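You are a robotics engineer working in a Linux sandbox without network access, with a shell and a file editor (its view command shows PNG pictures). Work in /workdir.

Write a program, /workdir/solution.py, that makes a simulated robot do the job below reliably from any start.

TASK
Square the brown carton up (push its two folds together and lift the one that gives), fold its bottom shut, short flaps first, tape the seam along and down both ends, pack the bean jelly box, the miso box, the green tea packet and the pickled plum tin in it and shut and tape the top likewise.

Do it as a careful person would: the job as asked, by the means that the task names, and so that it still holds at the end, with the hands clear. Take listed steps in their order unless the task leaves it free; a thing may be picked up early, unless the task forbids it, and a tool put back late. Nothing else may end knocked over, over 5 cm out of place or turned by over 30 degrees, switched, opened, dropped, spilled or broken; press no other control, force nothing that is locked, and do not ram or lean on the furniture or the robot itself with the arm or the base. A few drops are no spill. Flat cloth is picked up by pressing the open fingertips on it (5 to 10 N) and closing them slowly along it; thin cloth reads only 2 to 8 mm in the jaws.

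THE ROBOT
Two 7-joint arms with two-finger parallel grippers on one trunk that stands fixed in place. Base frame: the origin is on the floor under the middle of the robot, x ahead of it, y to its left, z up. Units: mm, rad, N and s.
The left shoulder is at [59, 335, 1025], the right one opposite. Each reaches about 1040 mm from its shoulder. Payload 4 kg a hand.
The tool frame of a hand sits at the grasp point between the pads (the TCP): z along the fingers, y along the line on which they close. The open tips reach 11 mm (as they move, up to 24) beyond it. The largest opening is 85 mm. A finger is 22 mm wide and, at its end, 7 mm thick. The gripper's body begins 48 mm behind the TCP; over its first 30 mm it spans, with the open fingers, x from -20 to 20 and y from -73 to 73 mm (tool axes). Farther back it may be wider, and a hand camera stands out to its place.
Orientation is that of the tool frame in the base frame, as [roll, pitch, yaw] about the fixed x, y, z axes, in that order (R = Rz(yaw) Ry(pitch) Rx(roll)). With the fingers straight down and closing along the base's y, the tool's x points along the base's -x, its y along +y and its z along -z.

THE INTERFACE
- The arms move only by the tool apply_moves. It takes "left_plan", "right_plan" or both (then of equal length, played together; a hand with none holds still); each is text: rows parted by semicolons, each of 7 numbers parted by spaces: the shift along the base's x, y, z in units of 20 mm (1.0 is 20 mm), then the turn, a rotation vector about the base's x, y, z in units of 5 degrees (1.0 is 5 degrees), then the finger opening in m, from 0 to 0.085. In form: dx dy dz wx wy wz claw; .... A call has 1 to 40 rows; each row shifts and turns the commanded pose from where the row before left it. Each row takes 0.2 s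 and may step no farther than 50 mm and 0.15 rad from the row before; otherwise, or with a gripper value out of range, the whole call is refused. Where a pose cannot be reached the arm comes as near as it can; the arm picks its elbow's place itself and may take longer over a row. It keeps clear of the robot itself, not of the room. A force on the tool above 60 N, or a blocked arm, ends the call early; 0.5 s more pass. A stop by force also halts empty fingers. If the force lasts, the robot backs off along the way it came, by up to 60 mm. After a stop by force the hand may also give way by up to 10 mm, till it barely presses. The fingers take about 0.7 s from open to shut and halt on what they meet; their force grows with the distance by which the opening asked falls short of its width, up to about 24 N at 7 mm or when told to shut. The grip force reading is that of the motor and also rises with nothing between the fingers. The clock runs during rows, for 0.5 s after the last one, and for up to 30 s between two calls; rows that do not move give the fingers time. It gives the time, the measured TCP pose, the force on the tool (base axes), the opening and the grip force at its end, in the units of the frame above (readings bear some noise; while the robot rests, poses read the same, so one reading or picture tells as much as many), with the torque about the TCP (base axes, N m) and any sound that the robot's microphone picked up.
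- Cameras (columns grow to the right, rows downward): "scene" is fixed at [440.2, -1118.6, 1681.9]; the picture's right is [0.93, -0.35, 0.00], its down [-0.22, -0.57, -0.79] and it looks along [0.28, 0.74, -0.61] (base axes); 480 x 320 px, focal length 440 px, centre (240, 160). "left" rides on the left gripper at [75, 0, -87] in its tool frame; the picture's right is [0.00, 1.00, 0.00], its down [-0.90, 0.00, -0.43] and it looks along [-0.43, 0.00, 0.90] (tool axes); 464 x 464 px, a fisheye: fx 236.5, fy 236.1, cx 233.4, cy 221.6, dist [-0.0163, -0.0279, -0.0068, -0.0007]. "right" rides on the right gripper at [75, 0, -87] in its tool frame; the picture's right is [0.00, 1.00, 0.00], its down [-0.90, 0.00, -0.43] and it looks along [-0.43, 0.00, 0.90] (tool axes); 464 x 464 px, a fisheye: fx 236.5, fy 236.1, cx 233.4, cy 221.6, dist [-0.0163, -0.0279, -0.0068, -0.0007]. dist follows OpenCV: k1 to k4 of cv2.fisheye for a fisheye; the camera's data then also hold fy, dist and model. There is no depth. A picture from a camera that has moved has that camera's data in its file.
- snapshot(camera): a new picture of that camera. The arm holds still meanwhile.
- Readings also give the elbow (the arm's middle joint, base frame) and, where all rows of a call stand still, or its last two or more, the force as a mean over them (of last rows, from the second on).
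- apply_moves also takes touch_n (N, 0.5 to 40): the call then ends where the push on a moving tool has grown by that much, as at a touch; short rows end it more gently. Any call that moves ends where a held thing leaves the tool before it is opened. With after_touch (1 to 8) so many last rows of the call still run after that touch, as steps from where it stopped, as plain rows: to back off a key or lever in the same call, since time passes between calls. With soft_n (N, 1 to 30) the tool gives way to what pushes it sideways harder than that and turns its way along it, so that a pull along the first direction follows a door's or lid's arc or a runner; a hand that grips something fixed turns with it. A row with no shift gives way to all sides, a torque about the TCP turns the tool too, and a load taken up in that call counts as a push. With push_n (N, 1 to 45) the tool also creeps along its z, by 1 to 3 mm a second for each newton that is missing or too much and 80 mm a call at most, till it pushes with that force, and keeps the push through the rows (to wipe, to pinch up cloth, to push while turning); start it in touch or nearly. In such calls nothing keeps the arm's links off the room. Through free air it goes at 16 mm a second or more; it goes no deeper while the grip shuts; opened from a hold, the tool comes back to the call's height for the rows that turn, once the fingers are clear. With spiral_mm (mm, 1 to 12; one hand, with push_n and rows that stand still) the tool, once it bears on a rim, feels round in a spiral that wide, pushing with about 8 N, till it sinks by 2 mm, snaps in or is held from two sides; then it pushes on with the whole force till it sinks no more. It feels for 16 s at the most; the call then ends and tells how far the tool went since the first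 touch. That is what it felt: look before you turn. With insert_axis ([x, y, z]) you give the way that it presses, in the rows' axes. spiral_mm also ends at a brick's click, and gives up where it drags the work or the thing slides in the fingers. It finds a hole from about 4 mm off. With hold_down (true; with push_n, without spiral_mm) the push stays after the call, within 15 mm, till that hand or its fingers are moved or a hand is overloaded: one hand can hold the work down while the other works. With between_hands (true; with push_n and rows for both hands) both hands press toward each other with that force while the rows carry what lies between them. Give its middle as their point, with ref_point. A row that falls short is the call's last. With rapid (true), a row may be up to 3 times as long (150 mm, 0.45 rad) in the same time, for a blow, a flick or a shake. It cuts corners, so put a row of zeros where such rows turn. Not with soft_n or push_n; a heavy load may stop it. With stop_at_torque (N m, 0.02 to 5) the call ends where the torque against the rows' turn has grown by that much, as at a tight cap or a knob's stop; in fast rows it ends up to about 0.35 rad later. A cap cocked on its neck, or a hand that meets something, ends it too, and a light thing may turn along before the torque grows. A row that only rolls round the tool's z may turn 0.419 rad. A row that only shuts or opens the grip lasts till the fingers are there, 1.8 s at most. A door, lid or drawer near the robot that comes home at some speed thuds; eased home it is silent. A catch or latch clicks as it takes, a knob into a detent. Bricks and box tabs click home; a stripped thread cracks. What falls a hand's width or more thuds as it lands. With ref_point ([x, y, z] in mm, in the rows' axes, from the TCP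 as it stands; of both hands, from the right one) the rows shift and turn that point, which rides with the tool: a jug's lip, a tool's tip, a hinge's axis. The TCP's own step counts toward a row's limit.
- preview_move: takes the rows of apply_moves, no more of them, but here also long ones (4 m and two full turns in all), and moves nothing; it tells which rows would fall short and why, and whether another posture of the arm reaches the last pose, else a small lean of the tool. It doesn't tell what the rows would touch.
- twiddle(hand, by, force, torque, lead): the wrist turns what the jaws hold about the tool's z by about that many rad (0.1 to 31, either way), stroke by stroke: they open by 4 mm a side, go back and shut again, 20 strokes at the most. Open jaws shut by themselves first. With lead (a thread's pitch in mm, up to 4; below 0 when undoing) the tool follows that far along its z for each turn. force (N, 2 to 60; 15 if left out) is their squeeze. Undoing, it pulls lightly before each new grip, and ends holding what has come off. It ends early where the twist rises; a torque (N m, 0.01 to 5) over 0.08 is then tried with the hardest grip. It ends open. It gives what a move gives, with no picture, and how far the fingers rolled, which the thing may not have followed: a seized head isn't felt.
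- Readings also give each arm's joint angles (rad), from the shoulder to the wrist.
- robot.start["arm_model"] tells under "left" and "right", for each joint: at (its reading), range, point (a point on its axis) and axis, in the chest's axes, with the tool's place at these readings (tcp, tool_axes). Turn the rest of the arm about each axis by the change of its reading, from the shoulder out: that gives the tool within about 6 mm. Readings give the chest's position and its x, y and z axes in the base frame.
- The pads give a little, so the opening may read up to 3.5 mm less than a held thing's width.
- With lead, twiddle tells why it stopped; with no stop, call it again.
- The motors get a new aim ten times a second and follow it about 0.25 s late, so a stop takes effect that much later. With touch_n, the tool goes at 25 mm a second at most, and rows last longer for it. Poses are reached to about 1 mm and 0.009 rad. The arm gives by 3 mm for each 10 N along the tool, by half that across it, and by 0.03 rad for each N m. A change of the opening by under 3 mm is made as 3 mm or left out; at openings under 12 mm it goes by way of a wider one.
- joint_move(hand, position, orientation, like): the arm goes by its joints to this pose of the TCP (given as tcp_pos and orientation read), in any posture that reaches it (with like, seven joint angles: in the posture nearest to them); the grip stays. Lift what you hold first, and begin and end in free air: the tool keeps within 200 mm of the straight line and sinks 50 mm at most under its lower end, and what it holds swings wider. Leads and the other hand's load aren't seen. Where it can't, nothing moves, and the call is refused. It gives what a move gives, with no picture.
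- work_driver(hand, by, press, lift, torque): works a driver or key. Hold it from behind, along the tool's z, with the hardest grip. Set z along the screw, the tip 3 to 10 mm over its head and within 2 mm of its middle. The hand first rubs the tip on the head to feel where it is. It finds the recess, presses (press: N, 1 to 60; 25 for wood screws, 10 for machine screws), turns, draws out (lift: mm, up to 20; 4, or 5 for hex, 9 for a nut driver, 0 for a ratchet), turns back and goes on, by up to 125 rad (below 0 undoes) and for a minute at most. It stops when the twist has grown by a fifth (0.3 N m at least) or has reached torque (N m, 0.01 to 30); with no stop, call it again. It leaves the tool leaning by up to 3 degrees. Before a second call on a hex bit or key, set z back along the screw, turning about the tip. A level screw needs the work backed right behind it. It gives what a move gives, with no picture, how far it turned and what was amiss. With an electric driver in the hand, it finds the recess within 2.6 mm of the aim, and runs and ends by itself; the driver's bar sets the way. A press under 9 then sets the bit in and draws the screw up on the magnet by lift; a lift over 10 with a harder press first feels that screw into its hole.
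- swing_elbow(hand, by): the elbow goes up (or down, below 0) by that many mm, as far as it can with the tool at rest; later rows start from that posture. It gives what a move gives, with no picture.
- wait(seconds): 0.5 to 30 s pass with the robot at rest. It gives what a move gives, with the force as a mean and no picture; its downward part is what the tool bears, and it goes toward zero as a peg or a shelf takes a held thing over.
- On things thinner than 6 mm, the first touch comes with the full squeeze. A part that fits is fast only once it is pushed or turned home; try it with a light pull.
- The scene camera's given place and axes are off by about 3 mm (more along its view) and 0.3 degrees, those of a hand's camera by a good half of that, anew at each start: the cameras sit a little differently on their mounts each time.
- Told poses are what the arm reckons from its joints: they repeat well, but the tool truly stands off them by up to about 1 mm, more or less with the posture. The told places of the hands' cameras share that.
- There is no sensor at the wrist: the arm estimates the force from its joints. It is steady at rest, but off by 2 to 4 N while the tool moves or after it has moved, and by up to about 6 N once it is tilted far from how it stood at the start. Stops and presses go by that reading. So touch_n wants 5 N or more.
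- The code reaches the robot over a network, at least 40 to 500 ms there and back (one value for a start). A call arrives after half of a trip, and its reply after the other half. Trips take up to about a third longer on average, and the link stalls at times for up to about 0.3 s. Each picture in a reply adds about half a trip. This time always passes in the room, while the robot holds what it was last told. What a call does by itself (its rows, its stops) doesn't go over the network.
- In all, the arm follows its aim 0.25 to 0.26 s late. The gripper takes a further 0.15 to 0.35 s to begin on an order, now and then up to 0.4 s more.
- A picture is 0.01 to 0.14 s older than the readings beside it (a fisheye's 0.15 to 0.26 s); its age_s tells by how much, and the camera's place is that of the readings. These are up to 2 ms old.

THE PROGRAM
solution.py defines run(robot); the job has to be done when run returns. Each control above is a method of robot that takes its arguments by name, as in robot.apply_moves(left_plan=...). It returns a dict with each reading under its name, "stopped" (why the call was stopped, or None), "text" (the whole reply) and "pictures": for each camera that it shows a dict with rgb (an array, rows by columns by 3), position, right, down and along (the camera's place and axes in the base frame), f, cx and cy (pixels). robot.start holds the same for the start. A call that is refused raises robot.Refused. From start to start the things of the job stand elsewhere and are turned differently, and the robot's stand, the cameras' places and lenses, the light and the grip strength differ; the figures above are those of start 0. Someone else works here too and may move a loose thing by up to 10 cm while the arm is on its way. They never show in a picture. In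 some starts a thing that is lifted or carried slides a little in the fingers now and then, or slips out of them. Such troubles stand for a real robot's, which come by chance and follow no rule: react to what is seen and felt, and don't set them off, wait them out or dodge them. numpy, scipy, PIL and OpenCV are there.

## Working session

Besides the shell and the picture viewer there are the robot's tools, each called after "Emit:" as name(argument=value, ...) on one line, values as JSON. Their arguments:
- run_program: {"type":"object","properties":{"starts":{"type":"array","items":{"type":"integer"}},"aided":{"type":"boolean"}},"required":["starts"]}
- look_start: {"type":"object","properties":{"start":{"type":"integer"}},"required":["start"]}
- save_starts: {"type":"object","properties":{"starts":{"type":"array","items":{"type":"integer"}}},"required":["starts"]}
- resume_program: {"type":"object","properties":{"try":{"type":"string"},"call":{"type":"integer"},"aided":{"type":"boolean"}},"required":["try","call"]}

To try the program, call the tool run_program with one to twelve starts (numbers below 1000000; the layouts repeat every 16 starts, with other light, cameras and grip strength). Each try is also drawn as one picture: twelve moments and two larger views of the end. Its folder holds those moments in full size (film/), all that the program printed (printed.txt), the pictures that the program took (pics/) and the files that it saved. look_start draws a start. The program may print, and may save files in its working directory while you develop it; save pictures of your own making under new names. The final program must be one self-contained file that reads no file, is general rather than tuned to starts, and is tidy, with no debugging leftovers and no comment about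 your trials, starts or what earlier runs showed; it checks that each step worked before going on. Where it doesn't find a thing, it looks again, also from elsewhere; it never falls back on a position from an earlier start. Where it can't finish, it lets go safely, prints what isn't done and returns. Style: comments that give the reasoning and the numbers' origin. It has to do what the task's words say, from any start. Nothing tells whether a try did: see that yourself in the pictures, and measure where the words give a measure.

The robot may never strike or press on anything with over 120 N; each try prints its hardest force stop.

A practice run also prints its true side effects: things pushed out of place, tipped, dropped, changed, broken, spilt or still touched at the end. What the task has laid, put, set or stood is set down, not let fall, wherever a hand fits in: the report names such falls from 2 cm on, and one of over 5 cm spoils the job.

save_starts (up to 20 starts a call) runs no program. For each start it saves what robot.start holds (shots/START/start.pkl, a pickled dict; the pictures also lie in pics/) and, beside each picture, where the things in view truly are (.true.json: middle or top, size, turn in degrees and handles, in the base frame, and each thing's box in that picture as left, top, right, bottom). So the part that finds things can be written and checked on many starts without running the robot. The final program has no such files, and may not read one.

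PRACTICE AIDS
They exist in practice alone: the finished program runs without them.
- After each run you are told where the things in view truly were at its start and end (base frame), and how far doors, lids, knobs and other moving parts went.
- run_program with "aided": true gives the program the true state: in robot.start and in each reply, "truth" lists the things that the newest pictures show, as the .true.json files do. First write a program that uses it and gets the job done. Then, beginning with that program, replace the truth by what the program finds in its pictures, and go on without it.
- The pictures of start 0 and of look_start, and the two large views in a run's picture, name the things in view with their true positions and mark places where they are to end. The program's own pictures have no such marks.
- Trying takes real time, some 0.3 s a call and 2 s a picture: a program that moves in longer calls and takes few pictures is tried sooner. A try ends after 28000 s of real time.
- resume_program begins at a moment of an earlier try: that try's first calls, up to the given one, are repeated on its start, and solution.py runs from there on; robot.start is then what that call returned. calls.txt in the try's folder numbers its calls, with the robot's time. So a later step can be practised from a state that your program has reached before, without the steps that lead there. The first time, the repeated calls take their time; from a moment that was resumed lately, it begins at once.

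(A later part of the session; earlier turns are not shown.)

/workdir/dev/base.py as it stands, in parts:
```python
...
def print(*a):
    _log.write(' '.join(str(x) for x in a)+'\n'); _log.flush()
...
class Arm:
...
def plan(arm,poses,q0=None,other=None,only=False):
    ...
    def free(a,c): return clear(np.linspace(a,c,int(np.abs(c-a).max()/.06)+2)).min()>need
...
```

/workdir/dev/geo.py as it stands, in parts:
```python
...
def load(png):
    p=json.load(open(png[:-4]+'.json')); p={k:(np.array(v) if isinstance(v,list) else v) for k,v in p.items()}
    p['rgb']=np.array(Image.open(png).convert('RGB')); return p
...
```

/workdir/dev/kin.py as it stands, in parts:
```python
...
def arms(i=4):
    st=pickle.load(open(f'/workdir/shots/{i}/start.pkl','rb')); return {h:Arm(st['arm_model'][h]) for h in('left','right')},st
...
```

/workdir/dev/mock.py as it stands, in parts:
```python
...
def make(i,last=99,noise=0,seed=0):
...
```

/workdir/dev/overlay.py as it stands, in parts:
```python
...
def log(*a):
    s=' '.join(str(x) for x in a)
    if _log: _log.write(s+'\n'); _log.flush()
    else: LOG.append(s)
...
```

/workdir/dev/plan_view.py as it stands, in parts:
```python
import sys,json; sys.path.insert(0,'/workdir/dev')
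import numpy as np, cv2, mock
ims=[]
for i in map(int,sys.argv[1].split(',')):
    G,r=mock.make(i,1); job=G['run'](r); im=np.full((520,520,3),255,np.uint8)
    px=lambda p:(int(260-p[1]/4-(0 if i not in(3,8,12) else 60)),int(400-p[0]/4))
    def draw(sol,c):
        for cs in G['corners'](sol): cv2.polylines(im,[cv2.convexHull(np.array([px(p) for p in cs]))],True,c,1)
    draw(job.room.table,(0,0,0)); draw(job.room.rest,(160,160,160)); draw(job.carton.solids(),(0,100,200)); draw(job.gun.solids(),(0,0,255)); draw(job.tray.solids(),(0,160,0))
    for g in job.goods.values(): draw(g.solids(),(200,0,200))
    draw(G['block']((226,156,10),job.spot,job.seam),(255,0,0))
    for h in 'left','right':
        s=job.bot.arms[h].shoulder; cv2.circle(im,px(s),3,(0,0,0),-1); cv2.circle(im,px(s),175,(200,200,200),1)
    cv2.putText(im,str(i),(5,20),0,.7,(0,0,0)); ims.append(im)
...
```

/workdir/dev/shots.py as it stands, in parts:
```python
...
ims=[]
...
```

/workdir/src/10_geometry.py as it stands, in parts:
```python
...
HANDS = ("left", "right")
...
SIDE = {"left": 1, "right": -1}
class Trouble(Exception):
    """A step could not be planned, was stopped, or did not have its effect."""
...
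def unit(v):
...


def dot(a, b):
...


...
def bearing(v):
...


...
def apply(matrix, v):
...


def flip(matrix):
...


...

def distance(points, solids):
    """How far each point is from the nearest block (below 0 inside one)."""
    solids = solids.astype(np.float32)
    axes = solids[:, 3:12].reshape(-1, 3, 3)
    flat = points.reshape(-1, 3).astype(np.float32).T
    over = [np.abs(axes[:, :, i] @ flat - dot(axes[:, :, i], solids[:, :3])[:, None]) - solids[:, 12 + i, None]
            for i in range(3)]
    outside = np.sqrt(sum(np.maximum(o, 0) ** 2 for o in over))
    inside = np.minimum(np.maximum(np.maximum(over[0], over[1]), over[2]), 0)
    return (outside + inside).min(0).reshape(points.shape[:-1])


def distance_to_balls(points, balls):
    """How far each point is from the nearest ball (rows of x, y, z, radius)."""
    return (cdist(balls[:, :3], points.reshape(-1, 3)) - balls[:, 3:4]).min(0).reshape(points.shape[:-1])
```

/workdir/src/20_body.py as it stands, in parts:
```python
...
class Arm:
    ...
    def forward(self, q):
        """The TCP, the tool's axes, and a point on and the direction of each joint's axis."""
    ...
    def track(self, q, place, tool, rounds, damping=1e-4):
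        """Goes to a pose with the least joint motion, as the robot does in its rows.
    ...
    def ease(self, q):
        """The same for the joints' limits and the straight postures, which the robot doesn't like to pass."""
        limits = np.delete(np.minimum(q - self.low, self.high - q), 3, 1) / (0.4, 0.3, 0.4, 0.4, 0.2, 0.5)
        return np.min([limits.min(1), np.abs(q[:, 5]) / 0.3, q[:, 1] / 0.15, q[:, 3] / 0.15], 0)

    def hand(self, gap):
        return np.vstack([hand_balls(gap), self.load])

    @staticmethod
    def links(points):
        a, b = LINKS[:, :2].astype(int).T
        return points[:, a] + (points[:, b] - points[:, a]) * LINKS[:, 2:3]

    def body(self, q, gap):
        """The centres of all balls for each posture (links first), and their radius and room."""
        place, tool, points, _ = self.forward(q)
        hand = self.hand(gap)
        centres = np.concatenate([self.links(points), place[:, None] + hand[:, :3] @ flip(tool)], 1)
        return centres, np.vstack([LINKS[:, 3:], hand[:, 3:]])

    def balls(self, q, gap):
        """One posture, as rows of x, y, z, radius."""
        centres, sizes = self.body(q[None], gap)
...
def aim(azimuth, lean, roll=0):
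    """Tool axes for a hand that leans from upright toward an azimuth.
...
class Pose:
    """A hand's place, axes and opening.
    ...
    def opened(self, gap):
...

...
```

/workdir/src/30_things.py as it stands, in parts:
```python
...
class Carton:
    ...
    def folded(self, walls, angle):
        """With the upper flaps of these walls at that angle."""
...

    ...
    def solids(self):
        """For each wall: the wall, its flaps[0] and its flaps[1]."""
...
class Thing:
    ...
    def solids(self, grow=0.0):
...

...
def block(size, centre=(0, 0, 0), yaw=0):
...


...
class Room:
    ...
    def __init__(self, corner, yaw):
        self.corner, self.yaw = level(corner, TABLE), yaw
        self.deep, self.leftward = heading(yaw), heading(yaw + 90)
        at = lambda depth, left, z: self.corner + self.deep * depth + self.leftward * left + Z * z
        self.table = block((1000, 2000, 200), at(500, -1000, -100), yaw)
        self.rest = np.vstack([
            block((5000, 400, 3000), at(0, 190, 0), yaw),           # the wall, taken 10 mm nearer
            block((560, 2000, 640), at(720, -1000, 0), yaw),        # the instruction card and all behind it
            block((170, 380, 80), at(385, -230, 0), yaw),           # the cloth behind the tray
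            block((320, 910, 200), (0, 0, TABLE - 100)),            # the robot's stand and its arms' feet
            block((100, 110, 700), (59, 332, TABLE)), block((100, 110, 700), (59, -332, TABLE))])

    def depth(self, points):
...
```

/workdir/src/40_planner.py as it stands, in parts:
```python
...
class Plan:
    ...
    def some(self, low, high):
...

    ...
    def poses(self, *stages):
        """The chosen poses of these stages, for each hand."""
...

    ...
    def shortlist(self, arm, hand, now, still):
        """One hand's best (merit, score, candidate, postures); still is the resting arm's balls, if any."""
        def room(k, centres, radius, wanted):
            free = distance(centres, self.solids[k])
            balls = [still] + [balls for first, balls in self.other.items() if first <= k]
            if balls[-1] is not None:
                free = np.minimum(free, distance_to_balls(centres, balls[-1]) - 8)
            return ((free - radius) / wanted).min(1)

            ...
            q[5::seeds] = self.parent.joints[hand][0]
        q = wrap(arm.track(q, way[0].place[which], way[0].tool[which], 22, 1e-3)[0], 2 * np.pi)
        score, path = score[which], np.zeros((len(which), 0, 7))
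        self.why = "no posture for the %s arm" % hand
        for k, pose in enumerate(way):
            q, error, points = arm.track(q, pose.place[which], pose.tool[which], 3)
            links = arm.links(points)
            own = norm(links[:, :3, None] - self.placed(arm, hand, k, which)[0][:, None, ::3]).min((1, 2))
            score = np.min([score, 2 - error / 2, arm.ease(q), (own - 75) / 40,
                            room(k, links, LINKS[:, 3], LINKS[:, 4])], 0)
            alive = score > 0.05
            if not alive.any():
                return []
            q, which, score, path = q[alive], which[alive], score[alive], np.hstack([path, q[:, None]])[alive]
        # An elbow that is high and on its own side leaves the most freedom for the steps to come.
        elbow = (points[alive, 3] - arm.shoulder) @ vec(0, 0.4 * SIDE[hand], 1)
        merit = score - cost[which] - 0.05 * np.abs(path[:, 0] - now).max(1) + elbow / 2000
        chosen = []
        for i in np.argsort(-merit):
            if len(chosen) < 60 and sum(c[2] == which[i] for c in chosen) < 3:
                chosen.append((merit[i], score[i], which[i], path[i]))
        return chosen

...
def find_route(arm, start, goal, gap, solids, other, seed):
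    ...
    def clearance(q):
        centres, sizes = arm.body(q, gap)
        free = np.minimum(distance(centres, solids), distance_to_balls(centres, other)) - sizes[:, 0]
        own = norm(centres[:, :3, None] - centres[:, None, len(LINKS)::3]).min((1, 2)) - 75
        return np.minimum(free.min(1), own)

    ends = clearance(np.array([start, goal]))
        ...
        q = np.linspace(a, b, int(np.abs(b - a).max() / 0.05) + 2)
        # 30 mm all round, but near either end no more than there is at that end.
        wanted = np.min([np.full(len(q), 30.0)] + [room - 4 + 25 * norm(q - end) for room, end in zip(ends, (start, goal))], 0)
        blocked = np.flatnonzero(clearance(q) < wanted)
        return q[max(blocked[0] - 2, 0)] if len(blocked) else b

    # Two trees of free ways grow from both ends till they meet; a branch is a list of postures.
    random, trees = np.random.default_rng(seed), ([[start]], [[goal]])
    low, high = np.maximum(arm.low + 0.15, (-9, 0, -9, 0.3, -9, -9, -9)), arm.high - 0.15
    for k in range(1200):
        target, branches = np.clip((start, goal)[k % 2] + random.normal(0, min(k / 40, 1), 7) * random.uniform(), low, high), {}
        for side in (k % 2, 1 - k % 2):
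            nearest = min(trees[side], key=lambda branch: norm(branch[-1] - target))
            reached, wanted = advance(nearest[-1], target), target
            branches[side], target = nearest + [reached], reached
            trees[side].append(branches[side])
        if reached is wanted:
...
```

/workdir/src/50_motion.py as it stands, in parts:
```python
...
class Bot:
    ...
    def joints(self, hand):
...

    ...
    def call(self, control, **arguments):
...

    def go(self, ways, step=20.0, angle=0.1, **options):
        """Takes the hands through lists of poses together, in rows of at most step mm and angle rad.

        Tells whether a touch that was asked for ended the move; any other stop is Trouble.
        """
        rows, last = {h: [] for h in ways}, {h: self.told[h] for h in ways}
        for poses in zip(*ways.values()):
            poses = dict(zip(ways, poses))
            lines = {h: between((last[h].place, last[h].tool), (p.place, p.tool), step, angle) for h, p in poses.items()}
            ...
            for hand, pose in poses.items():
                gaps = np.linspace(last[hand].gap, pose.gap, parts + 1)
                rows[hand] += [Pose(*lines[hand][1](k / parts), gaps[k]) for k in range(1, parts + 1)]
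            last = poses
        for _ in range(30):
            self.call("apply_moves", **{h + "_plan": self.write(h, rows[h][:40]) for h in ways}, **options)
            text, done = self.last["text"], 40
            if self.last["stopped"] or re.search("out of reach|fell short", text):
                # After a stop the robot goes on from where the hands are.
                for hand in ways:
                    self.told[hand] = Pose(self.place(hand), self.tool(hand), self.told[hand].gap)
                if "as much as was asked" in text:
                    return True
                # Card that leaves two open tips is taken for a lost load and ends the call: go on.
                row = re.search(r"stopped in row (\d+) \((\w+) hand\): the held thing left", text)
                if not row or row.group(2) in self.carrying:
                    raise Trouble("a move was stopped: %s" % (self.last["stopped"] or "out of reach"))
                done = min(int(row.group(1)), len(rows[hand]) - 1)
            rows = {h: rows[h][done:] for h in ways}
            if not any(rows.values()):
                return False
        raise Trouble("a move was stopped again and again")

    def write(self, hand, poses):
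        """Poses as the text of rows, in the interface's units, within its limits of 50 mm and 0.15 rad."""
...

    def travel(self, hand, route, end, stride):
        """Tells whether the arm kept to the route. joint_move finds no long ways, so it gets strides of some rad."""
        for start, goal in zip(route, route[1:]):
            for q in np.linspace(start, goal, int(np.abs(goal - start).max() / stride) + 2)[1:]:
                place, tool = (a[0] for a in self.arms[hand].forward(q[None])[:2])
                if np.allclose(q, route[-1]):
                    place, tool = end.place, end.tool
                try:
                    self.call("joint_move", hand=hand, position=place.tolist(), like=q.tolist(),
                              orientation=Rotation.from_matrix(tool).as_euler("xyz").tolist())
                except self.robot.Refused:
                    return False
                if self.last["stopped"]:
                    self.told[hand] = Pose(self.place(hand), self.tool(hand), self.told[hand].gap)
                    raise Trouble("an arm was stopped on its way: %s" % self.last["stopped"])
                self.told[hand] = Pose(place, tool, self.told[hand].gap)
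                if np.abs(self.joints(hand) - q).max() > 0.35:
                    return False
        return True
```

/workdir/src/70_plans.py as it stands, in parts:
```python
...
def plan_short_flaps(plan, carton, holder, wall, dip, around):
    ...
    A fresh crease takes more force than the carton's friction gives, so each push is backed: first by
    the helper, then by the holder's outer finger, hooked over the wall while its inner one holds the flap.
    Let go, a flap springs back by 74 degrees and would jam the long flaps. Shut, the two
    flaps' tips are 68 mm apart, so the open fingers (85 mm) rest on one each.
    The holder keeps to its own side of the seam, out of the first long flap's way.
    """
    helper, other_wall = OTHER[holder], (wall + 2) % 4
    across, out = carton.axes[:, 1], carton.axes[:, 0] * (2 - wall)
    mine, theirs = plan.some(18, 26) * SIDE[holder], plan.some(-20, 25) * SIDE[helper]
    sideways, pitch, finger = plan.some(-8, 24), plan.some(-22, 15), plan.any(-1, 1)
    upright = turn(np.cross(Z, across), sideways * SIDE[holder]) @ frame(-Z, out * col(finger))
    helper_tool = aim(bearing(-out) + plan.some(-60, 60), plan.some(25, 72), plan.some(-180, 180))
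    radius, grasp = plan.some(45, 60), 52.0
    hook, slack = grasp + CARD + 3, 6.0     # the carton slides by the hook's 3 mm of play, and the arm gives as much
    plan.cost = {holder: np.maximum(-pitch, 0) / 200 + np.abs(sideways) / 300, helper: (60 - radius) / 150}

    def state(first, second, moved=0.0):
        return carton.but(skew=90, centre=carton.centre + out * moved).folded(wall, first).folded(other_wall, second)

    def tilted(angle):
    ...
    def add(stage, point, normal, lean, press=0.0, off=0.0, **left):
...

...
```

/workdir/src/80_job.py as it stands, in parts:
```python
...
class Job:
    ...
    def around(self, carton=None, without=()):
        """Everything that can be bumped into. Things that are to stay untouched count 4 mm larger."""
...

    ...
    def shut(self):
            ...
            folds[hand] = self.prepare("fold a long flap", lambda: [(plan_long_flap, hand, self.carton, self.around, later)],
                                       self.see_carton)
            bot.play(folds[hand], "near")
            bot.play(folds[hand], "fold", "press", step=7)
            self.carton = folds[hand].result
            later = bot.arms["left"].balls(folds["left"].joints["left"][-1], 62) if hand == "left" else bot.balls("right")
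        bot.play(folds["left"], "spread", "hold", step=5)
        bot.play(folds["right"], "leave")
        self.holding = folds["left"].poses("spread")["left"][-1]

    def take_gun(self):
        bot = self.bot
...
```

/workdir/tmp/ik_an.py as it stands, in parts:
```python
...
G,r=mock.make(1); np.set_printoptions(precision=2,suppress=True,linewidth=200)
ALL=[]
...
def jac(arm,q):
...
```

```bash
cd /workdir && cat > tmp/ik2.py <<'EOF'
from ik_an import *
import re
def feat(arm,q):
    p,t,pts,ax=arm.forward(q[None]); S,E,W=pts[0,1],pts[0,3],pts[0,5]; u=G['unit'](W-S); o=(E-S)-u*((E-S)@u)
    return 'off-line z %4d  elbow-shoulder %4d  elbow-wrist %4d tcp %s'%(o[2],E[2]-S[2],E[2]-W[2],p[0].astype(int))
rows=[]
for d in ALL:
    if d['kind'] in('jm','ref'):
        e=np.abs(d['q']-d['like']).max()
        if d['like'][1]>.85 or e>.3: rows.append(('ref' if d['kind']=='ref' else '%.2f'%e,feat(d['arm'],d['like'])))
seen=set()
for f in sorted(glob.glob('runs/03*/log.txt')):
    for l in open(f):
        if 'REFUSED joint' in l or ' jm ' in l:
            qs=[np.array(eval(x)) for x in re.findall(r'\[[-0-9., ]+\]',l) if ',' in x]; h='left' if 'left' in l[:70] else 'right'
            if len(qs)<2 or tuple(np.round(qs[1],1)) in seen: continue
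            seen.add(tuple(np.round(qs[1],1))); rows.append(('REF' if 'REF' in l else '%.2f'%np.abs(qs[2]-qs[1]).max(),feat(r.arm[h],qs[1])))
for a,b in sorted(rows,key=lambda x:int(x[1].split()[2])): print(a,b)
print('rows')
for d in ALL:
    if d['kind']=='row':
        arm=d['arm']; n,line=G['between'](d['a'],d['e'],45.1/d['n'],.3/d['n']); q=d['q0'][None]
        for k in range(1,13): q=arm.track(q,*[x[None] for x in line(k/12)],2)[0]
        d['err']=d['q']-q[0]
        if np.abs(d['err']).max()>.12: print(d['h'][0],d['n'],'%.1f'%d['dt'],d['q0'],'s%.3f'%np.linalg.svd(jac(arm,d['q0']))[1][-1],q[0]-d['q0'],d['err'])
print(np.percentile([np.abs(d['err']).max() for d in ALL if 'err' in d],[10,25,50,75,90]))
EOF
cd /workdir && PYTHONPATH=tmp python3 tmp/ik2.py | cut -c1-190
```

```text
Traceback (most recent call last):
  File "/workdir/tmp/ik2.py", line 1, in <module>
    from ik_an import *
  File "/workdir/tmp/ik_an.py", line 3, in <module>
    G,r=mock.make(1); np.set_printoptions(precision=2,suppress=True,linewidth=200)
        ~~~~~~~~~^^^
  File "/workdir/dev/mock.py", line 5, in make
    G={}; exec(compile(build.dev(last,verbose=False,mock=True),'sol','exec'),G); st=pickle.load(open(f'/workdir/shots/{i}/start.pkl','rb')); rng=np.random.default_rng(seed)
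          ~~~~^^^^^^^^^^^^^^^^^^^^^^^^^^^^^^^^^^^^^^^^^^^^^^^^^^^^^^^^^^^^^^^^^
  File "sol", line 11, in <module>
ModuleNotFoundError: No module named 'cv2'
```

```bash
cd /workdir && python3 tmp/ik2.py | cut -c1-190
```

```text
1.26 off-line z -103  elbow-shoulder   34  elbow-wrist -171 tcp [ 653   -5 1282]
2.09 off-line z  -73  elbow-shoulder   35  elbow-wrist  -92 tcp [ 394 -505 1230]
REF off-line z  -57  elbow-shoulder  105  elbow-wrist -167 tcp [ 893 -411 1356]
1.05 off-line z  -57  elbow-shoulder   89  elbow-wrist -155 tcp [ 885 -612 1241]
0.42 off-line z  -54  elbow-shoulder  184  elbow-wrist -196 tcp [ 678 -152 1238]
0.37 off-line z  -53  elbow-shoulder   93  elbow-wrist -151 tcp [ 888 -635 1238]
REF off-line z  -51  elbow-shoulder  114  elbow-wrist -162 tcp [ 803 -513 1472]
0.78 off-line z  -50  elbow-shoulder  244  elbow-wrist -219 tcp [ 341 -618 1765]
REF off-line z  -49  elbow-shoulder   65  elbow-wrist -118 tcp [ 855 -386 1260]
REF off-line z  -49  elbow-shoulder  303  elbow-wrist -279 tcp [ 349  -67 1749]
REF off-line z  -45  elbow-shoulder  138  elbow-wrist -176 tcp [ 886 -287 1515]
REF off-line z  -44  elbow-shoulder  150  elbow-wrist -178 tcp [ 895 -366 1452]
REF off-line z  -35  elbow-shoulder  138  elbow-wrist -154 tcp [ 871 -401 1459]
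REF off-line z  -33  elbow-shoulder  154  elbow-wrist -162 tcp [ 864 -361 1485]
0.35 off-line z  -21  elbow-shoulder   35  elbow-wrist  -53 tcp [ 536  134 1109]
0.85 off-line z  -12  elbow-shoulder   86  elbow-wrist  -81 tcp [ 872 -154 1160]
REF off-line z   -4  elbow-shoulder  293  elbow-wrist -179 tcp [ 449 -629 1718]
0.35 off-line z   -1  elbow-shoulder  229  elbow-wrist -161 tcp [ 824 -118 1275]
0.99 off-line z    7  elbow-shoulder  200  elbow-wrist -117 tcp [ 689 -785 1385]
0.09 off-line z    9  elbow-shoulder  115  elbow-wrist  -48 tcp [ 593  123 1232]
0.33 off-line z   15  elbow-shoulder  106  elbow-wrist  -51 tcp [  497 -1224  1207]
REF off-line z   23  elbow-shoulder  218  elbow-wrist  -41 tcp [ 308  142 1285]
0.22 off-line z   35  elbow-shoulder  154  elbow-wrist  -46 tcp [ 714 -213 1336]
0.25 off-line z   35  elbow-shoulder  158  elbow-wrist  -49 tcp [ 716 -182 1335]
0.14 off-line z   51  elbow-shoulder  132  elbow-wrist   10 tcp [ 632 -735 1099]
ref off-line z   58  elbow-shoulder  102  elbow-wrist   31 tcp [ 680  244 1139]
0.03 off-line z   58  elbow-shoulder  156  elbow-wrist    1 tcp [ 712 -662 1061]
0.37 off-line z   69  elbow-shoulder  420  elbow-wrist -172 tcp [ 302 -820 1476]
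0.01 off-line z  141  elbow-shoulder  242  elbow-wrist   78 tcp [603 162 981]
0.36 off-line z  176  elbow-shoulder  420  elbow-wrist   56 tcp [ 445 -808 1314]
0.04 off-line z  177  elbow-shoulder  229  elbow-wrist  155 tcp [ 457 -690 1014]
0.18 off-line z  197  elbow-shoulder  420  elbow-wrist  104 tcp [ 476 -768 1262]
REF off-line z  232  elbow-shoulder  420  elbow-wrist  227 tcp [ 238   87 1257]
REF off-line z  253  elbow-shoulder  364  elbow-wrist  202 tcp [ 712 -209  986]
REF off-line z  269  elbow-shoulder  296  elbow-wrist  255 tcp [ 711 -216 1173]
rows
r 3 1.5 [-1.4   1.22 -1.54  1.5  -1.94 -0.39  2.74] s0.056 [ 0.09  0.38 -0.3  -0.2  -0.18 -0.21  0.47] [ 0.08  0.16 -0.3   0.01  0.37 -0.22 -0.16]
r 3 1.2 [-2.    1.03 -1.16  1.9  -0.81  0.52  2.72] s0.086 [-0.08  0.49 -0.33  0.13 -0.11 -0.56  0.32] [ 0.   -0.01  0.01 -0.    0.24  0.01 -0.24]
r 3 1.2 [-0.27  0.47  1.26  2.21  1.07 -1.68  0.4 ] s0.087 [-0.19  0.1  -0.13 -0.04 -0.16 -0.3   0.18] [-0.08 -0.07 -0.15 -0.    0.05  0.08  0.08]
r 3 1.2 [ 0.56  0.55 -0.1   1.69  2.65  0.55 -1.57] s0.068 [-0.36  0.02 -0.38 -0.15  0.53 -0.3  -0.16] [-0.03  0.01 -0.06 -0.   -0.14 -0.    0.17]
l 3 1.7 [ 0.04  0.51 -1.14  1.98  0.76  1.34  0.81] s0.115 [-0.8  -0.37 -0.62  0.25 -0.13 -0.4   0.13] [ 0.23  0.24 -0.01 -0.    0.2   0.22 -0.29]
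r 3 2.4 [ 0.21  0.14 -0.13  1.85  2.78  0.48 -1.41] s0.049 [-0.13  0.09 -0.02  0.26  0.46  0.54 -0.21] [-0.78  0.32 -1.13 -0.02 -0.18  0.01  0.65]
r 3 1.4 [-0.32  0.32 -1.09  2.32  1.93  1.18 -1.75] s0.069 [-0.4  -0.36 -0.06 -0.08 -0.31 -0.79  0.36] [-0.3   0.27 -0.53 -0.    0.05  0.35  0.02]
r 12 3.1 [-0.39  0.05 -1.08  2.14  3.06 -0.31 -2.58] s0.024 [-0.73  0.13 -0.35  0.09 -0.91 -0.23  1.21] [-0.01  0.16 -0.16  0.    0.31  0.17 -0.31]
l 12 3.1 [-1.8   0.19 -2.88  1.61  0.57  0.65  0.6 ] s0.064 [ 0.15 -0.03  0.25 -0.28 -0.51  0.29  0.32] [ 0.15  0.01  0.09  0.    0.07 -0.   -0.05]
r 12 3.0 [-2.86  0.21 -2.64  2.29  3.08 -0.27 -2.02] s0.038 [ 0.8  -0.14  0.93 -0.06 -0.83 -0.04  0.61] [-0.13 -0.02 -0.11  0.   -0.06 -0.02  0.06]
[0.01 0.01 0.02 0.06 0.14]
```

```bash
cd /workdir
python3 - <<'EOF'
p='src/20_body.py'; s=open(p).read()
s=s.replace('''    def hand(self, gap):''','''    @staticmethod
    def elbow_rise(points):
        """How far the elbow stands above the line from shoulder to wrist. joint_move shuns less than 35 mm."""
        line, upper = unit(points[:, 5] - points[:, 1]), points[:, 3] - points[:, 1]
        return upper[:, 2] - line[:, 2] * dot(upper, line)

    def hand(self, gap):''')
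open(p,'w').write(s)
p='src/40_planner.py'; s=open(p).read()
s=s.replace('''            score = np.min([score, 2 - error / 2, arm.ease(q), (own - 75) / 40,
''','''            score = np.min([score, 2 - error / 2, arm.ease(q), (own - 75) / 40, (arm.elbow_rise(points) - 20 + 15 * k) / 40,
''')
s=s.replace('''        return np.minimum(free.min(1), own)
''','''        return np.min([free.min(1), own, arm.elbow_rise(arm.forward(q)[2]) - 10], 0)
''').replace("(-9, 0, -9, 0.3, -9, -9, -9)","(-9, 0.15, -9, 0.5, -9, -9, -9)")
open(p,'w').write(s)
p='src/30_things.py'; s=open(p).read()
s=s.replace('''            block((560, 2000, 640), at(720, -1000, 0), yaw),        # the instruction card and all behind it
''','''            block((560, 2000, 640), at(720, -1000, 0), yaw),        # the instruction card and all behind it
            block((400, 4000, 3000), at(880, -1000, 0), yaw),       # the back wall
            block((1200, 400, 3000), at(400, -1700, 0), yaw),       # the furniture beyond the table's right end
            block((4000, 4000, 400), (0, 0, 1900)),                 # nothing is known of what is higher up
''')
open(p,'w').write(s)
p='src/50_motion.py'; s=open(p).read()
old=s[s.index('    def travel('):]
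new='''    def travel(self, hand, route, end, stride):
        """Tells whether the arm kept to the route. joint_move finds no long ways, so it gets strides of some rad."""
        def pose(q):
            place, tool = (a[0] for a in self.arms[hand].forward(q[None])[:2])
            return end if np.allclose(q, route[-1]) else Pose(place, tool, end.gap)

        for start, goal in zip(route, route[1:]):
            strides = np.linspace(start, goal, int(np.abs(goal - start).max() / stride) + 2)
            for before, q in zip(strides, strides[1:]):
                aimed = pose(q).opened(self.told[hand].gap)
                try:
                    self.call("joint_move", hand=hand, position=aimed.place.tolist(), like=q.tolist(),
                              orientation=Rotation.from_matrix(aimed.tool).as_euler("xyz").tolist())
                    if self.last["stopped"]:
                        self.halted()
                        raise Trouble("an arm was stopped on its way: %s" % self.last["stopped"])
                    self.told[hand] = aimed
                except self.robot.Refused:
                    # It wants more room from the other arm than rows do.
                    self.go({hand: [pose(p).opened(aimed.gap) for p in np.linspace(before, q, 7)[1:]]}, 35, 0.12)
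                if np.abs(self.joints(hand) - q).max() > 0.35:
                    return False
        return True
'''
s=s.replace(old,new)
s=s.replace('''                # After a stop the robot goes on from where the hands are.
                for hand in ways:
                    self.told[hand] = Pose(self.place(hand), self.tool(hand), self.told[hand].gap)
''','''                self.halted()
''').replace('len(rows[hand]) - 1)','len(rows[row.group(2)]) - 1)')
s=s.replace('''    def go(self''','''    def halted(self):
        """After a stop the robot goes on from where the hands are."""
        self.told = {h: Pose(self.place(h), self.tool(h), self.told[h].gap) for h in HANDS}

    def go(self''')
open(p,'w').write(s)
EOF
grep -n "stopped\|commanded" runs/0[123]*/log.txt | cut -d: -f3- | grep -o "stopped.*" | cut -c1-200 | sort | uniq -c | sort -rn | head; python3 dev/mock.py 1,4; grep -A2 "plan tape" tmp/mock1.txt | cut -c1-200
```

```text
      5 stopped in row 4 (right hand): the held thing left the tool
      3 stopped in row 14 (right hand): the held thing left the tool
      2 stopped in row 3 (right hand): the held thing left the tool
      2 stopped in row 11 (right hand): the held thing left the tool
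      1 stopped: stopped in row 40 (right hand): the arm was blocked (hand on something outside); the commanded pose is now the measured one') 
      1 stopped: stopped in row 26 (right hand): the arm was blocked; the commanded pose is now the measured one') 
      1 stopped: stopped in row 19 (right hand): the force on the tool passed its limit at 65 N (the readings are from after the stop); the commanded pose is now the measured one') 
      1 stopped on its way: stopped (right hand): the arm was blocked; the commanded pose is now the measured one') 
      1 stopped in row 9 (right hand): the held thing left the tool
      1 stopped in row 7 (right hand): the held thing left the tool
 1 spot [621. -85. 740.] -39.0 6:fold=0.59 | FAILED 14 pack the green tea packet Trouble('no way to pack the green tea packet (too little room)')  (135s)
      PLAN FAIL pack the green tea packet ['0.14>0.16>0.18>0.23']
           why: 0.23 l down31 [-7 32 15] s20
 4 spot [618.5 -13.2 740. ] -30.0 6:fold=0.47 | FAILED 14 pack the green tea packet Trouble('no way to pack the green tea packet (too little room)')  (91s)
      PLAN FAIL pack the green tea packet ['0.15>0.22>0.23>0.24']
           why: 0.24 l down31 [-7 32 15] s20
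 plan tape the seam =0.92 0.89>0.92 10s ['r az-139 ln61', 'l az97 ln44']
 plan take the tape gun =1.00 1.00 1s ['r az-174 ln30']
== 8 tape the bottom  call 93  t=290
 plan tape the seam =0.91 0.89>0.91 13s ['r az-138 ln61', 'l az97 ln44']
   no route [-1.09, 1.02, -1.44, 1.66, 1.27, 0.94, -0.5] [0.09, 0.97, 1.05, 0.79, 1.28, -1.64, 1.23]
   no route [-1.09, 1.02, -1.44, 1.66, 1.27, 0.94, -0.5] [0.09, 0.97, 1.05, 0.79, 1.28, -1.64, 1.23]
```

```bash
cd /workdir && python3 - <<'EOF'
p='src/80_job.py'; s=open(p).read()
s=s.replace('''        self.holding = folds["left"].poses("spread")["left"][-1]
''','''        self.holding = folds["left"].poses("spread")["left"][-1]
        self.carton = self.carton.folded([0, 1, 2, 3], 90)
''')
open(p,'w').write(s)
EOF
cat > tmp/t1.py <<'EOF'
import sys,pickle,glob; sys.path.insert(0,'/workdir/dev')
import numpy as np, mock
G,r=mock.make(1); np.set_printoptions(precision=2,suppress=True,linewidth=200)
k,s,keep=pickle.load(open('runs/038_start1/state08.pkl','rb')); job=G['Job'](r); G['restore'](job,s); b=job.bot
sh=pickle.load(open('runs/038_start1/shot144.pkl','rb'))
for h in G['HANDS']: b.last[h+'_joint angles']=sh['q'][h]
print(sh['q'])
b.tried=[];b.plans=[]
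p=G['Plan'](G['plan_tape'],(job.carton,job.grip,job.holding,job.around(without=['gun'])),300); arm=b.arms['right']
l=p.shortlist(arm,'right',b.joints('right'),None)
seen=set()
for m,sc,i,path in l:
    key=tuple(np.round(path[0]/1.2))
    if key in seen: continue
    seen.add(key); print('%.2f %.2f'%(m,sc),path[0],path[len(path)//2],path[-4],arm.elbow_rise(arm.forward(path[:1])[2]))
i=l[0][2]; way=p.ways['right']
for q3 in (-1.4,-1,-.5,0,.5):
    q=np.array([[-.3,.9,q3,1,0,1,1.8]]); q=arm.track(q,way[0].place[[i]],way[0].tool[[i]],30,1e-3)[0]; print('seed',q3)
    for k,w in enumerate(way):
        q,e,pts=arm.track(q,w.place[[i]],w.tool[[i]],3)
        if k%8==0: print('   ',k,p.stages[k],q[0],'%.2f'%arm.ease(q)[0],int(arm.elbow_rise(pts)[0]))
EOF
python3 tmp/t1.py
```

```text
{'left': array([ 0.42,  0.78,  0.23,  1.36, -1.09,  1.09, -1.25]), 'right': array([-1.09,  0.97, -1.33,  1.59,  1.07,  0.85, -0.21])}
0.80 0.83 [ 0.18  0.9   1.07  0.72  1.49 -1.61  1.25] [ 1.43  0.5   1.56  1.89  1.64 -0.88  1.93] [ 2.29  0.51  1.85  2.05  1.94 -0.43  1.43] [70.23]
0.80 0.84 [ 0.2   0.89  1.08  0.76 -1.65  1.6  -1.86] [ 1.58  0.53  1.64  1.98 -1.6   0.78 -1.09] [ 2.29  0.52  1.86  2.05 -1.21  0.44 -1.7 ] [73.14]
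0.64 0.77 [ 0.23  0.94  1.27  0.76 -1.81  1.67 -1.87] [ 1.5   0.85  1.91  1.98 -1.73  1.21 -1.16] [ 2.04  0.95  2.13  2.05 -1.53  1.05 -1.56] [56.07]
0.24 0.19 [ 0.03  0.81  0.5   0.71 -1.2   1.41 -1.92] [ 0.73  0.16  0.43  1.89 -1.08  0.32 -1.43] [ 1.15  0.07  0.04  2.05 -1.74 -0.51 -1.01] [101.13]
0.23 0.19 [ 0.01  0.81  0.46  0.69  1.97 -1.41  1.21] [ 0.74  0.14  0.33  1.95  2.02 -0.17  1.78] [ 0.95  0.07 -0.14  2.04  1.35  0.48  2.18] [100.72]
seed -1.4
    0 start [-0.44  1.07 -1.5   0.67  0.64  1.22  3.78] -1.45 22
    8 on [-0.55  1.05 -1.5   1.01  0.64  1.01  3.65] -1.19 44
    16 None [-0.65  0.84 -1.46  1.43  0.73  0.71  3.44] -0.77 100
    24 None [-0.65  0.66 -1.4   1.64  0.8   0.51  3.28] -0.45 146
    32 along [-0.45  0.3  -1.09  1.89  0.96  0.21  2.96] 0.18 213
    40 along [ 0.57  0.25 -0.59  2.18  1.93  0.83  1.84] 1.67 259
    48 cut [ 0.75  0.44 -0.62  2.24  1.97  1.1   1.65] 2.70 278
    56 leave [ 0.36  0.07 -0.66  2.    1.24  0.42  2.31] 0.47 218
seed -1
    0 start [-0.43  1.03 -1.37  0.67  0.5   1.2   3.82] -1.54 35
    8 on [-0.55  0.99 -1.38  1.01  0.5   0.98  3.72] -1.33 63
    16 None [-0.63  0.78 -1.36  1.43  0.56  0.66  3.55] -1.00 119
    24 None [-0.63  0.59 -1.3   1.64  0.61  0.46  3.43] -0.74 162
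    32 along [-0.37  0.26 -0.97  1.89  0.74  0.17  3.16] -0.22 217
    40 along [ 1.04  0.2  -0.04  2.2   1.95  0.69  1.76] 1.33 262
    48 cut [ 1.15  0.37 -0.1   2.25  1.99  0.89  1.54] 2.44 288
    56 leave [ 0.95  0.04 -0.04  2.02  1.17  0.37  2.35] 0.27 217
seed -0.5
    0 start [-0.42  1.   -1.25  0.67  0.36  1.18  3.87] -1.63 47
    8 on [-0.54  0.94 -1.26  1.01  0.35  0.95  3.8 ] -1.49 80
    16 None [-0.62  0.72 -1.26  1.43  0.4   0.62  3.67] -1.24 135
    24 None [-0.61  0.54 -1.21  1.64  0.43  0.42  3.57] -1.03 173
    32 along [-0.31  0.24 -0.88  1.89  0.54  0.15  3.35] -0.58 219
    40 along [ 2.15  0.7   1.66  2.23  0.82 -0.29  2.66] 0.80 165
    48 cut [ 2.18  0.93  1.58  2.28  0.68 -0.34  2.56] 0.99 142
    56 leave [2.38 0.08 1.5  2.05 0.95 0.26 2.57] 0.51 215
seed 0
    0 start [-0.42  0.98 -1.19  0.67  0.3   1.17  3.89] -1.68 52
    8 on [-0.53  0.92 -1.21  1.01  0.29  0.94  3.83] -1.56 87
    16 None [-0.61  0.7  -1.21  1.43  0.32  0.61  3.73] -1.34 141
    24 None [-0.59  0.52 -1.18  1.64  0.35  0.41  3.63] -1.16 177
    32 along [-0.29  0.23 -0.85  1.89  0.46  0.14  3.42] -0.73 220
    40 along [ 2.15  0.65  1.62  2.23  0.64 -0.24  2.86] 0.38 179
    48 cut [ 2.18  0.87  1.53  2.28  0.5  -0.3   2.76] 0.59 160
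    56 leave [2.42 0.13 1.59 2.05 0.7  0.2  2.8 ] 0.51 212
seed 0.5
    0 start [-0.44  1.06 -1.47  0.67  0.61  1.22  3.79] -1.47 24
    8 on [-0.55  1.04 -1.47  1.01  0.61  1.    3.66] -1.22 48
    16 None [-0.64  0.83 -1.44  1.43  0.69  0.69  3.46] -0.82 104
    24 None [-0.65  0.64 -1.38  1.64  0.76  0.5   3.31] -0.51 150
    32 along [-0.43  0.29 -1.06  1.89  0.91  0.2   3.01] 0.10 214
    40 along [ 0.66  0.24 -0.49  2.18  1.93  0.8   1.82] 1.57 260
    48 cut [ 0.82  0.42 -0.53  2.24  1.97  1.05  1.63] 2.70 281
    56 leave [ 0.48  0.06 -0.54  2.01  1.22  0.41  2.32] 0.42 218
```

```bash
cd /workdir && python3 - <<'EOF'
p='src/40_planner.py'; s=open(p).read()
s=s.replace('''        merit = score - cost[which] - 0.05 * np.abs(path[:, 0] - now).max(1) + elbow / 2000
''','''        travel = np.abs(path[:, 0] - now).max(1) + 2 * (path[:, 0, 5] * now[5] < 0)     # a wrist that flips swings wide
        merit = score - cost[which] - 0.05 * travel + elbow / 2000
''')
open(p,'w').write(s)
EOF
python3 dev/plan_view.py 10,11,13,3,8,12
```

```text
(no output)
```

View /workdir/tmp/m.png

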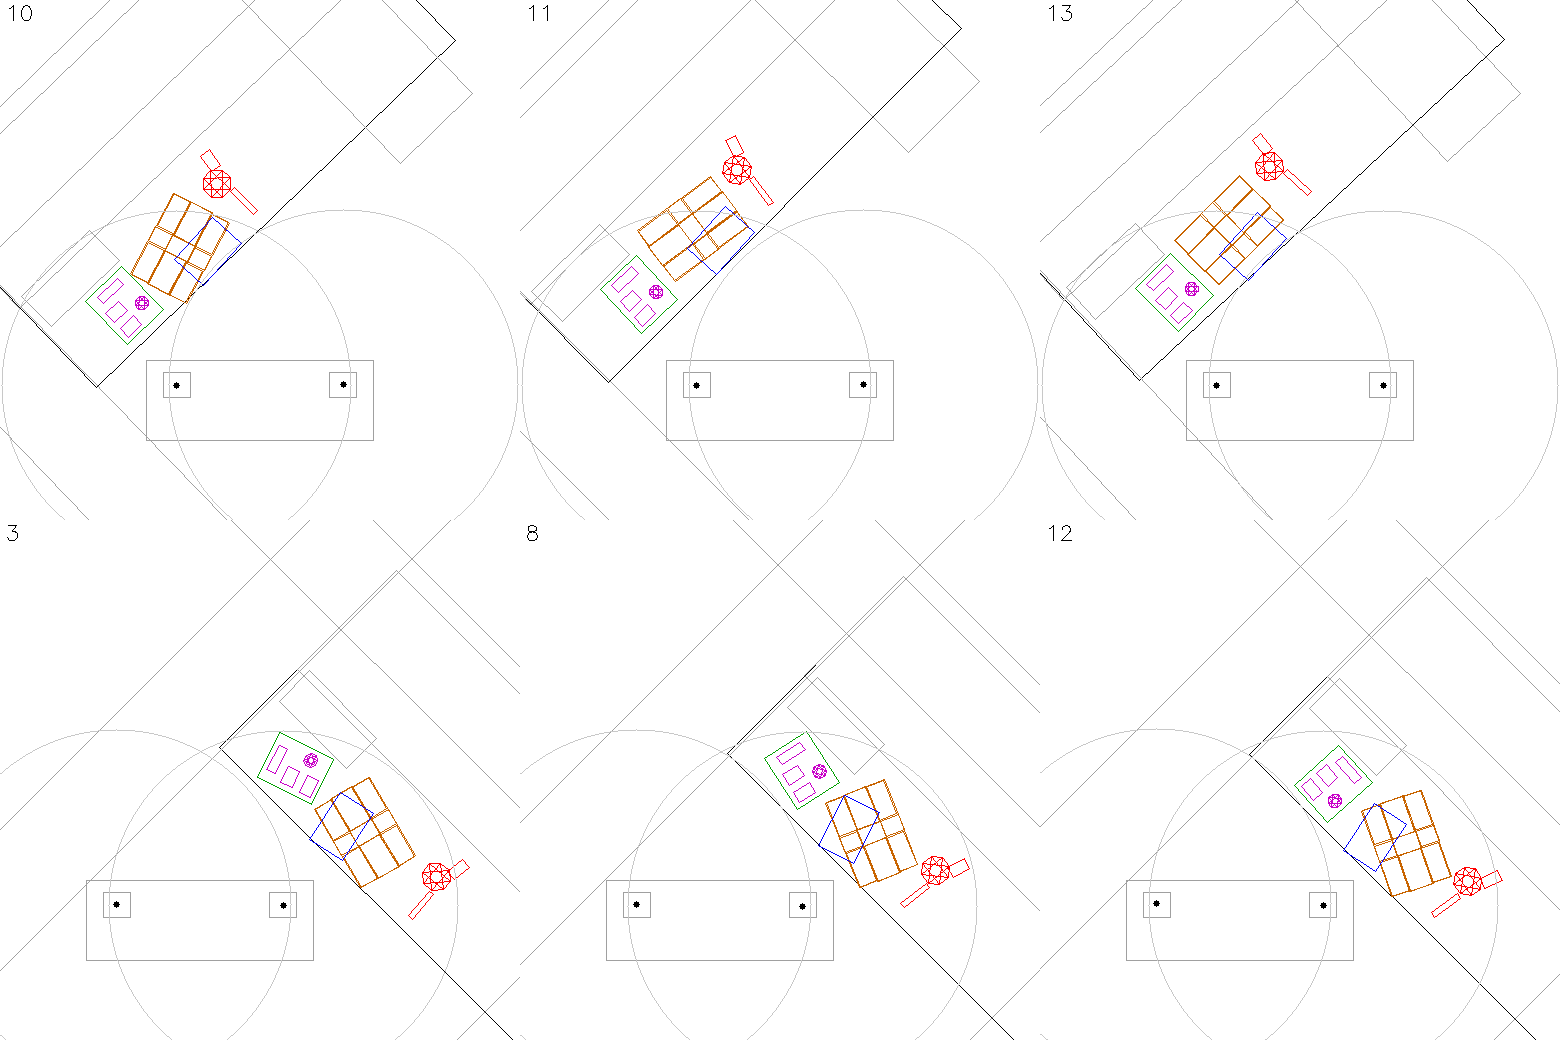

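```bash
cd /workdir && python3 - <<'EOF'
p='src/10_geometry.py'; s=open(p).read()
old=s[s.index('def distance(points, solids):'):s.index('def distance_to_balls')]
new='''def distance(points, solids, matters=np.inf):
    """How far each point is from the nearest block (below 0 inside one); beyond matters, at least that far."""
    flat = points.reshape(-1, 3).astype(np.float32).T
    axes = flip(solids[:, 3:12].reshape(-1, 3, 3)).astype(np.float32)
    middle, half = apply(axes, solids[:, :3]).astype(np.float32), solids[:, 12:].astype(np.float32)
    low, high = flat.min(1), flat.max(1)
    least = (np.abs(axes @ (high + low) / 2 - middle) - np.abs(axes) @ (high - low) / 2 - half).max(1)
    near = least <= max(matters, least.min())
    over = [np.abs(axes[near, i] @ flat - middle[near, i, None]) - half[near, i, None] for i in range(3)]
    outside = np.sqrt(sum(np.maximum(o, 0) ** 2 for o in over))
    inside = np.minimum(np.maximum(np.maximum(over[0], over[1]), over[2]), 0)
    return (outside + inside).min(0).reshape(points.shape[:-1])


'''
s=s.replace(old,new); open(p,'w').write(s)
p='src/40_planner.py'; s=open(p).read()
s=s.replace('''            free = distance(centres, self.solids[k])
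''','''            free = np.hstack([distance(centres[:, part], self.solids[k], (radius + wanted)[part].max())
                              for part in np.array_split(np.arange(len(radius)), 1 + len(radius) // 30)])
''').replace("np.minimum(distance(centres, solids), distance_to_balls(centres, other))","np.minimum(distance(centres, solids, 100), distance_to_balls(centres, other))")
open(p,'w').write(s)
p='src/70_plans.py'; s=open(p).read()
s=s.replace("plan.some(-20, 25) * SIDE[helper]","plan.some(-50, 25) * SIDE[helper]").replace("aim(bearing(-out) + plan.some(-60, 60), plan.some(25, 72)","aim(bearing(-out) + plan.some(-65, 65), plan.some(25, 75)")
open(p,'w').write(s)
EOF
python3 dev/mock.py 3,8,12,10,11,13 6 | cut -c1-260
```

```text
 3 spot [ 373.8 -565.9  740. ] -33.0 6:fold=0.32 | FAILED 6 shut the bottom Trouble('no way to crease a long flap (no room for the left hand)')  (123s)
      PLAN FAIL crease a long flap ['room:left>room:left']
           why: left reach 188 start0 0 b[   0    0 -250] s9
 8 spot [ 362.9 -515.9  740. ] -27.0  | FAILED 2 bring the carton within reach Trouble("both hands can't get at the carton's folds")  (63s)
      PLAN FAIL square the carton ['room:left>room:left', 'room:left>room:left', 'room:left>room:left']
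           why: left reach 130 down3 60 b[ -7 -40 -45] s33 down4 12 b[ -7 -40 -45] s33 low5 3 b[ -7 -55 -63] s33 raise21 0 b[ -7  55 -63] s14 ; right reach 1220
           why: left reach 181 down3 96 b[ -7 -40 -45] s33 down4 20 b[ -7 -40 -45] s33 low5 3 b[ -7 -55 -63] s33 raise21 0 b[ -7  55 -63] s14 ; right reach 1220
           why: left reach 86 down3 27 b[-42 -15 -93] s30 down4 4 b[-42 -15 -93] s30 low5 0 b[ -7 -55 -63] s34 ; right reach 1220
12 spot [ 330.7 -540.   740. ] -33.0 2:square=0.40 3:square=0.40 | FAILED 6 shut the bottom Trouble("no way to fold the short flaps (out of the left arm's reach)")  (209s)
      PLAN FAIL fold the short flaps ['room:left>-1.78', 'reach:left>reach:left', 'reach:left>reach:left', 'reach:left>reach:left']
           why: -1.78 apart leave38 [ -7  40 -45]-[ -7  62 -87] ; 0.22 l second27 [ 70 -12 -90] s18 ; 0.40 l reach second26
           why: right reach 2500 ; left reach 0
           why: left reach 0 ; right reach 363 first4 152 b[ 7  3 19] s21 second24 25 b[ 7  3 19] s21
           why: left reach 0 ; right reach 876
10 spot [592.8 208.  740. ] -42.0 2:square=0.45 3:square=0.45 4:turn=0.56 | FAILED 6 shut the bottom Trouble('no way to fold the short flaps (too little room)')  (80s)
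      PLAN FAIL fold the short flaps ['-1.90', '-0.09>-0.17>0.20>0.21', '-0.16>0.08>0.14>0.16', 'reach:left>reach:left']
           why: -1.90 apart near1 link0-link7 ; 0.11 r second28 [   0    0 -130] s12 ; 0.27 l dip45 [-42  15 -93] s18
           why: 0.21 apart leave37 [ -7  67 -40]-[ -6  10 -16] ; 0.80 r second27 [  0  18 -64] s15
           why: 0.16 r reach start0 ; 0.17 r dip44 [   0    0 -102] s12 ; 0.35 r ease leave43[ 0.9  1.   0.5  0.7 -0.5  1.2 -2.9]
           why: right reach 702 hook15 127 b[   0    0 -102] s12 dip45 39 b[   0    0 -102] s12 ; left reach 0
11 spot [637.7 235.5 740. ] -42.0 2:square=0.42 3:square=0.42 | FAILED 6 shut the bottom Trouble('no way to fold the short flaps (no room for the right hand)')  (130s)
      PLAN FAIL fold the short flaps ['-2.77', 'room:right>room:right', 'room:right>room:right', 'room:right>room:right']
           why: -2.77 apart start0 link1-link7 ; 0.07 l first5 [-7 -4 -4] s15 ; 0.11 r second28 [   0    0 -130] s12
           why: left reach 2498 ; right reach 130 second24 32 b[-7  3 19] s15 second25 12 b[   0    0 -130] s12 second26 3 b[   0    0 -130] s12 second27 0 b[   0    0 -102] s12
           why: right reach 87 near3 1 b[ -6 -10 -16] s15 hook15 0 b[   0    0 -102] s12 ; left reach 1990
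           why: right reach 149 near3 38 b[ -6  10 -16] s21 hook15 1 b[   0    0 -102] s12 dip45 0 b[   0    0 -102] s12 ; left reach 0
13 spot [612.9 186.6 740. ] -42.0 2:square=0.43 3:square=0.43 | FAILED 6 shut the bottom Trouble('no way to fold the short flaps (too little room)')  (107s)
      PLAN FAIL fold the short flaps ['-1.99', 'room:right>-2.39', 'room:right>-0.04>0.07>0.07>0.10', 'reach:left>reach:left']
           why: -1.99 apart leave38 [ -7  67 -40]-[ -6 -10 -16] ; 0.11 l reach start0 ; 0.20 l first5 [ 7  4 -4] s15
           why: -2.39 apart span37 [ -6  53 -29]-[ -6  10 -16] ; 0.20 r second28 [  28   28 -152] s12
           why: 0.10 r dip45 [   0    0 -102] s12 ; 0.11 r reach start0 ; 0.37 apart leave38 [ -6 -10 -16]-[ -7  67 -40]
           why: right reach 726 hook15 148 b[   0    0 -102] s12 dip45 48 b[   0    0 -102] s12 ; left reach 0
```

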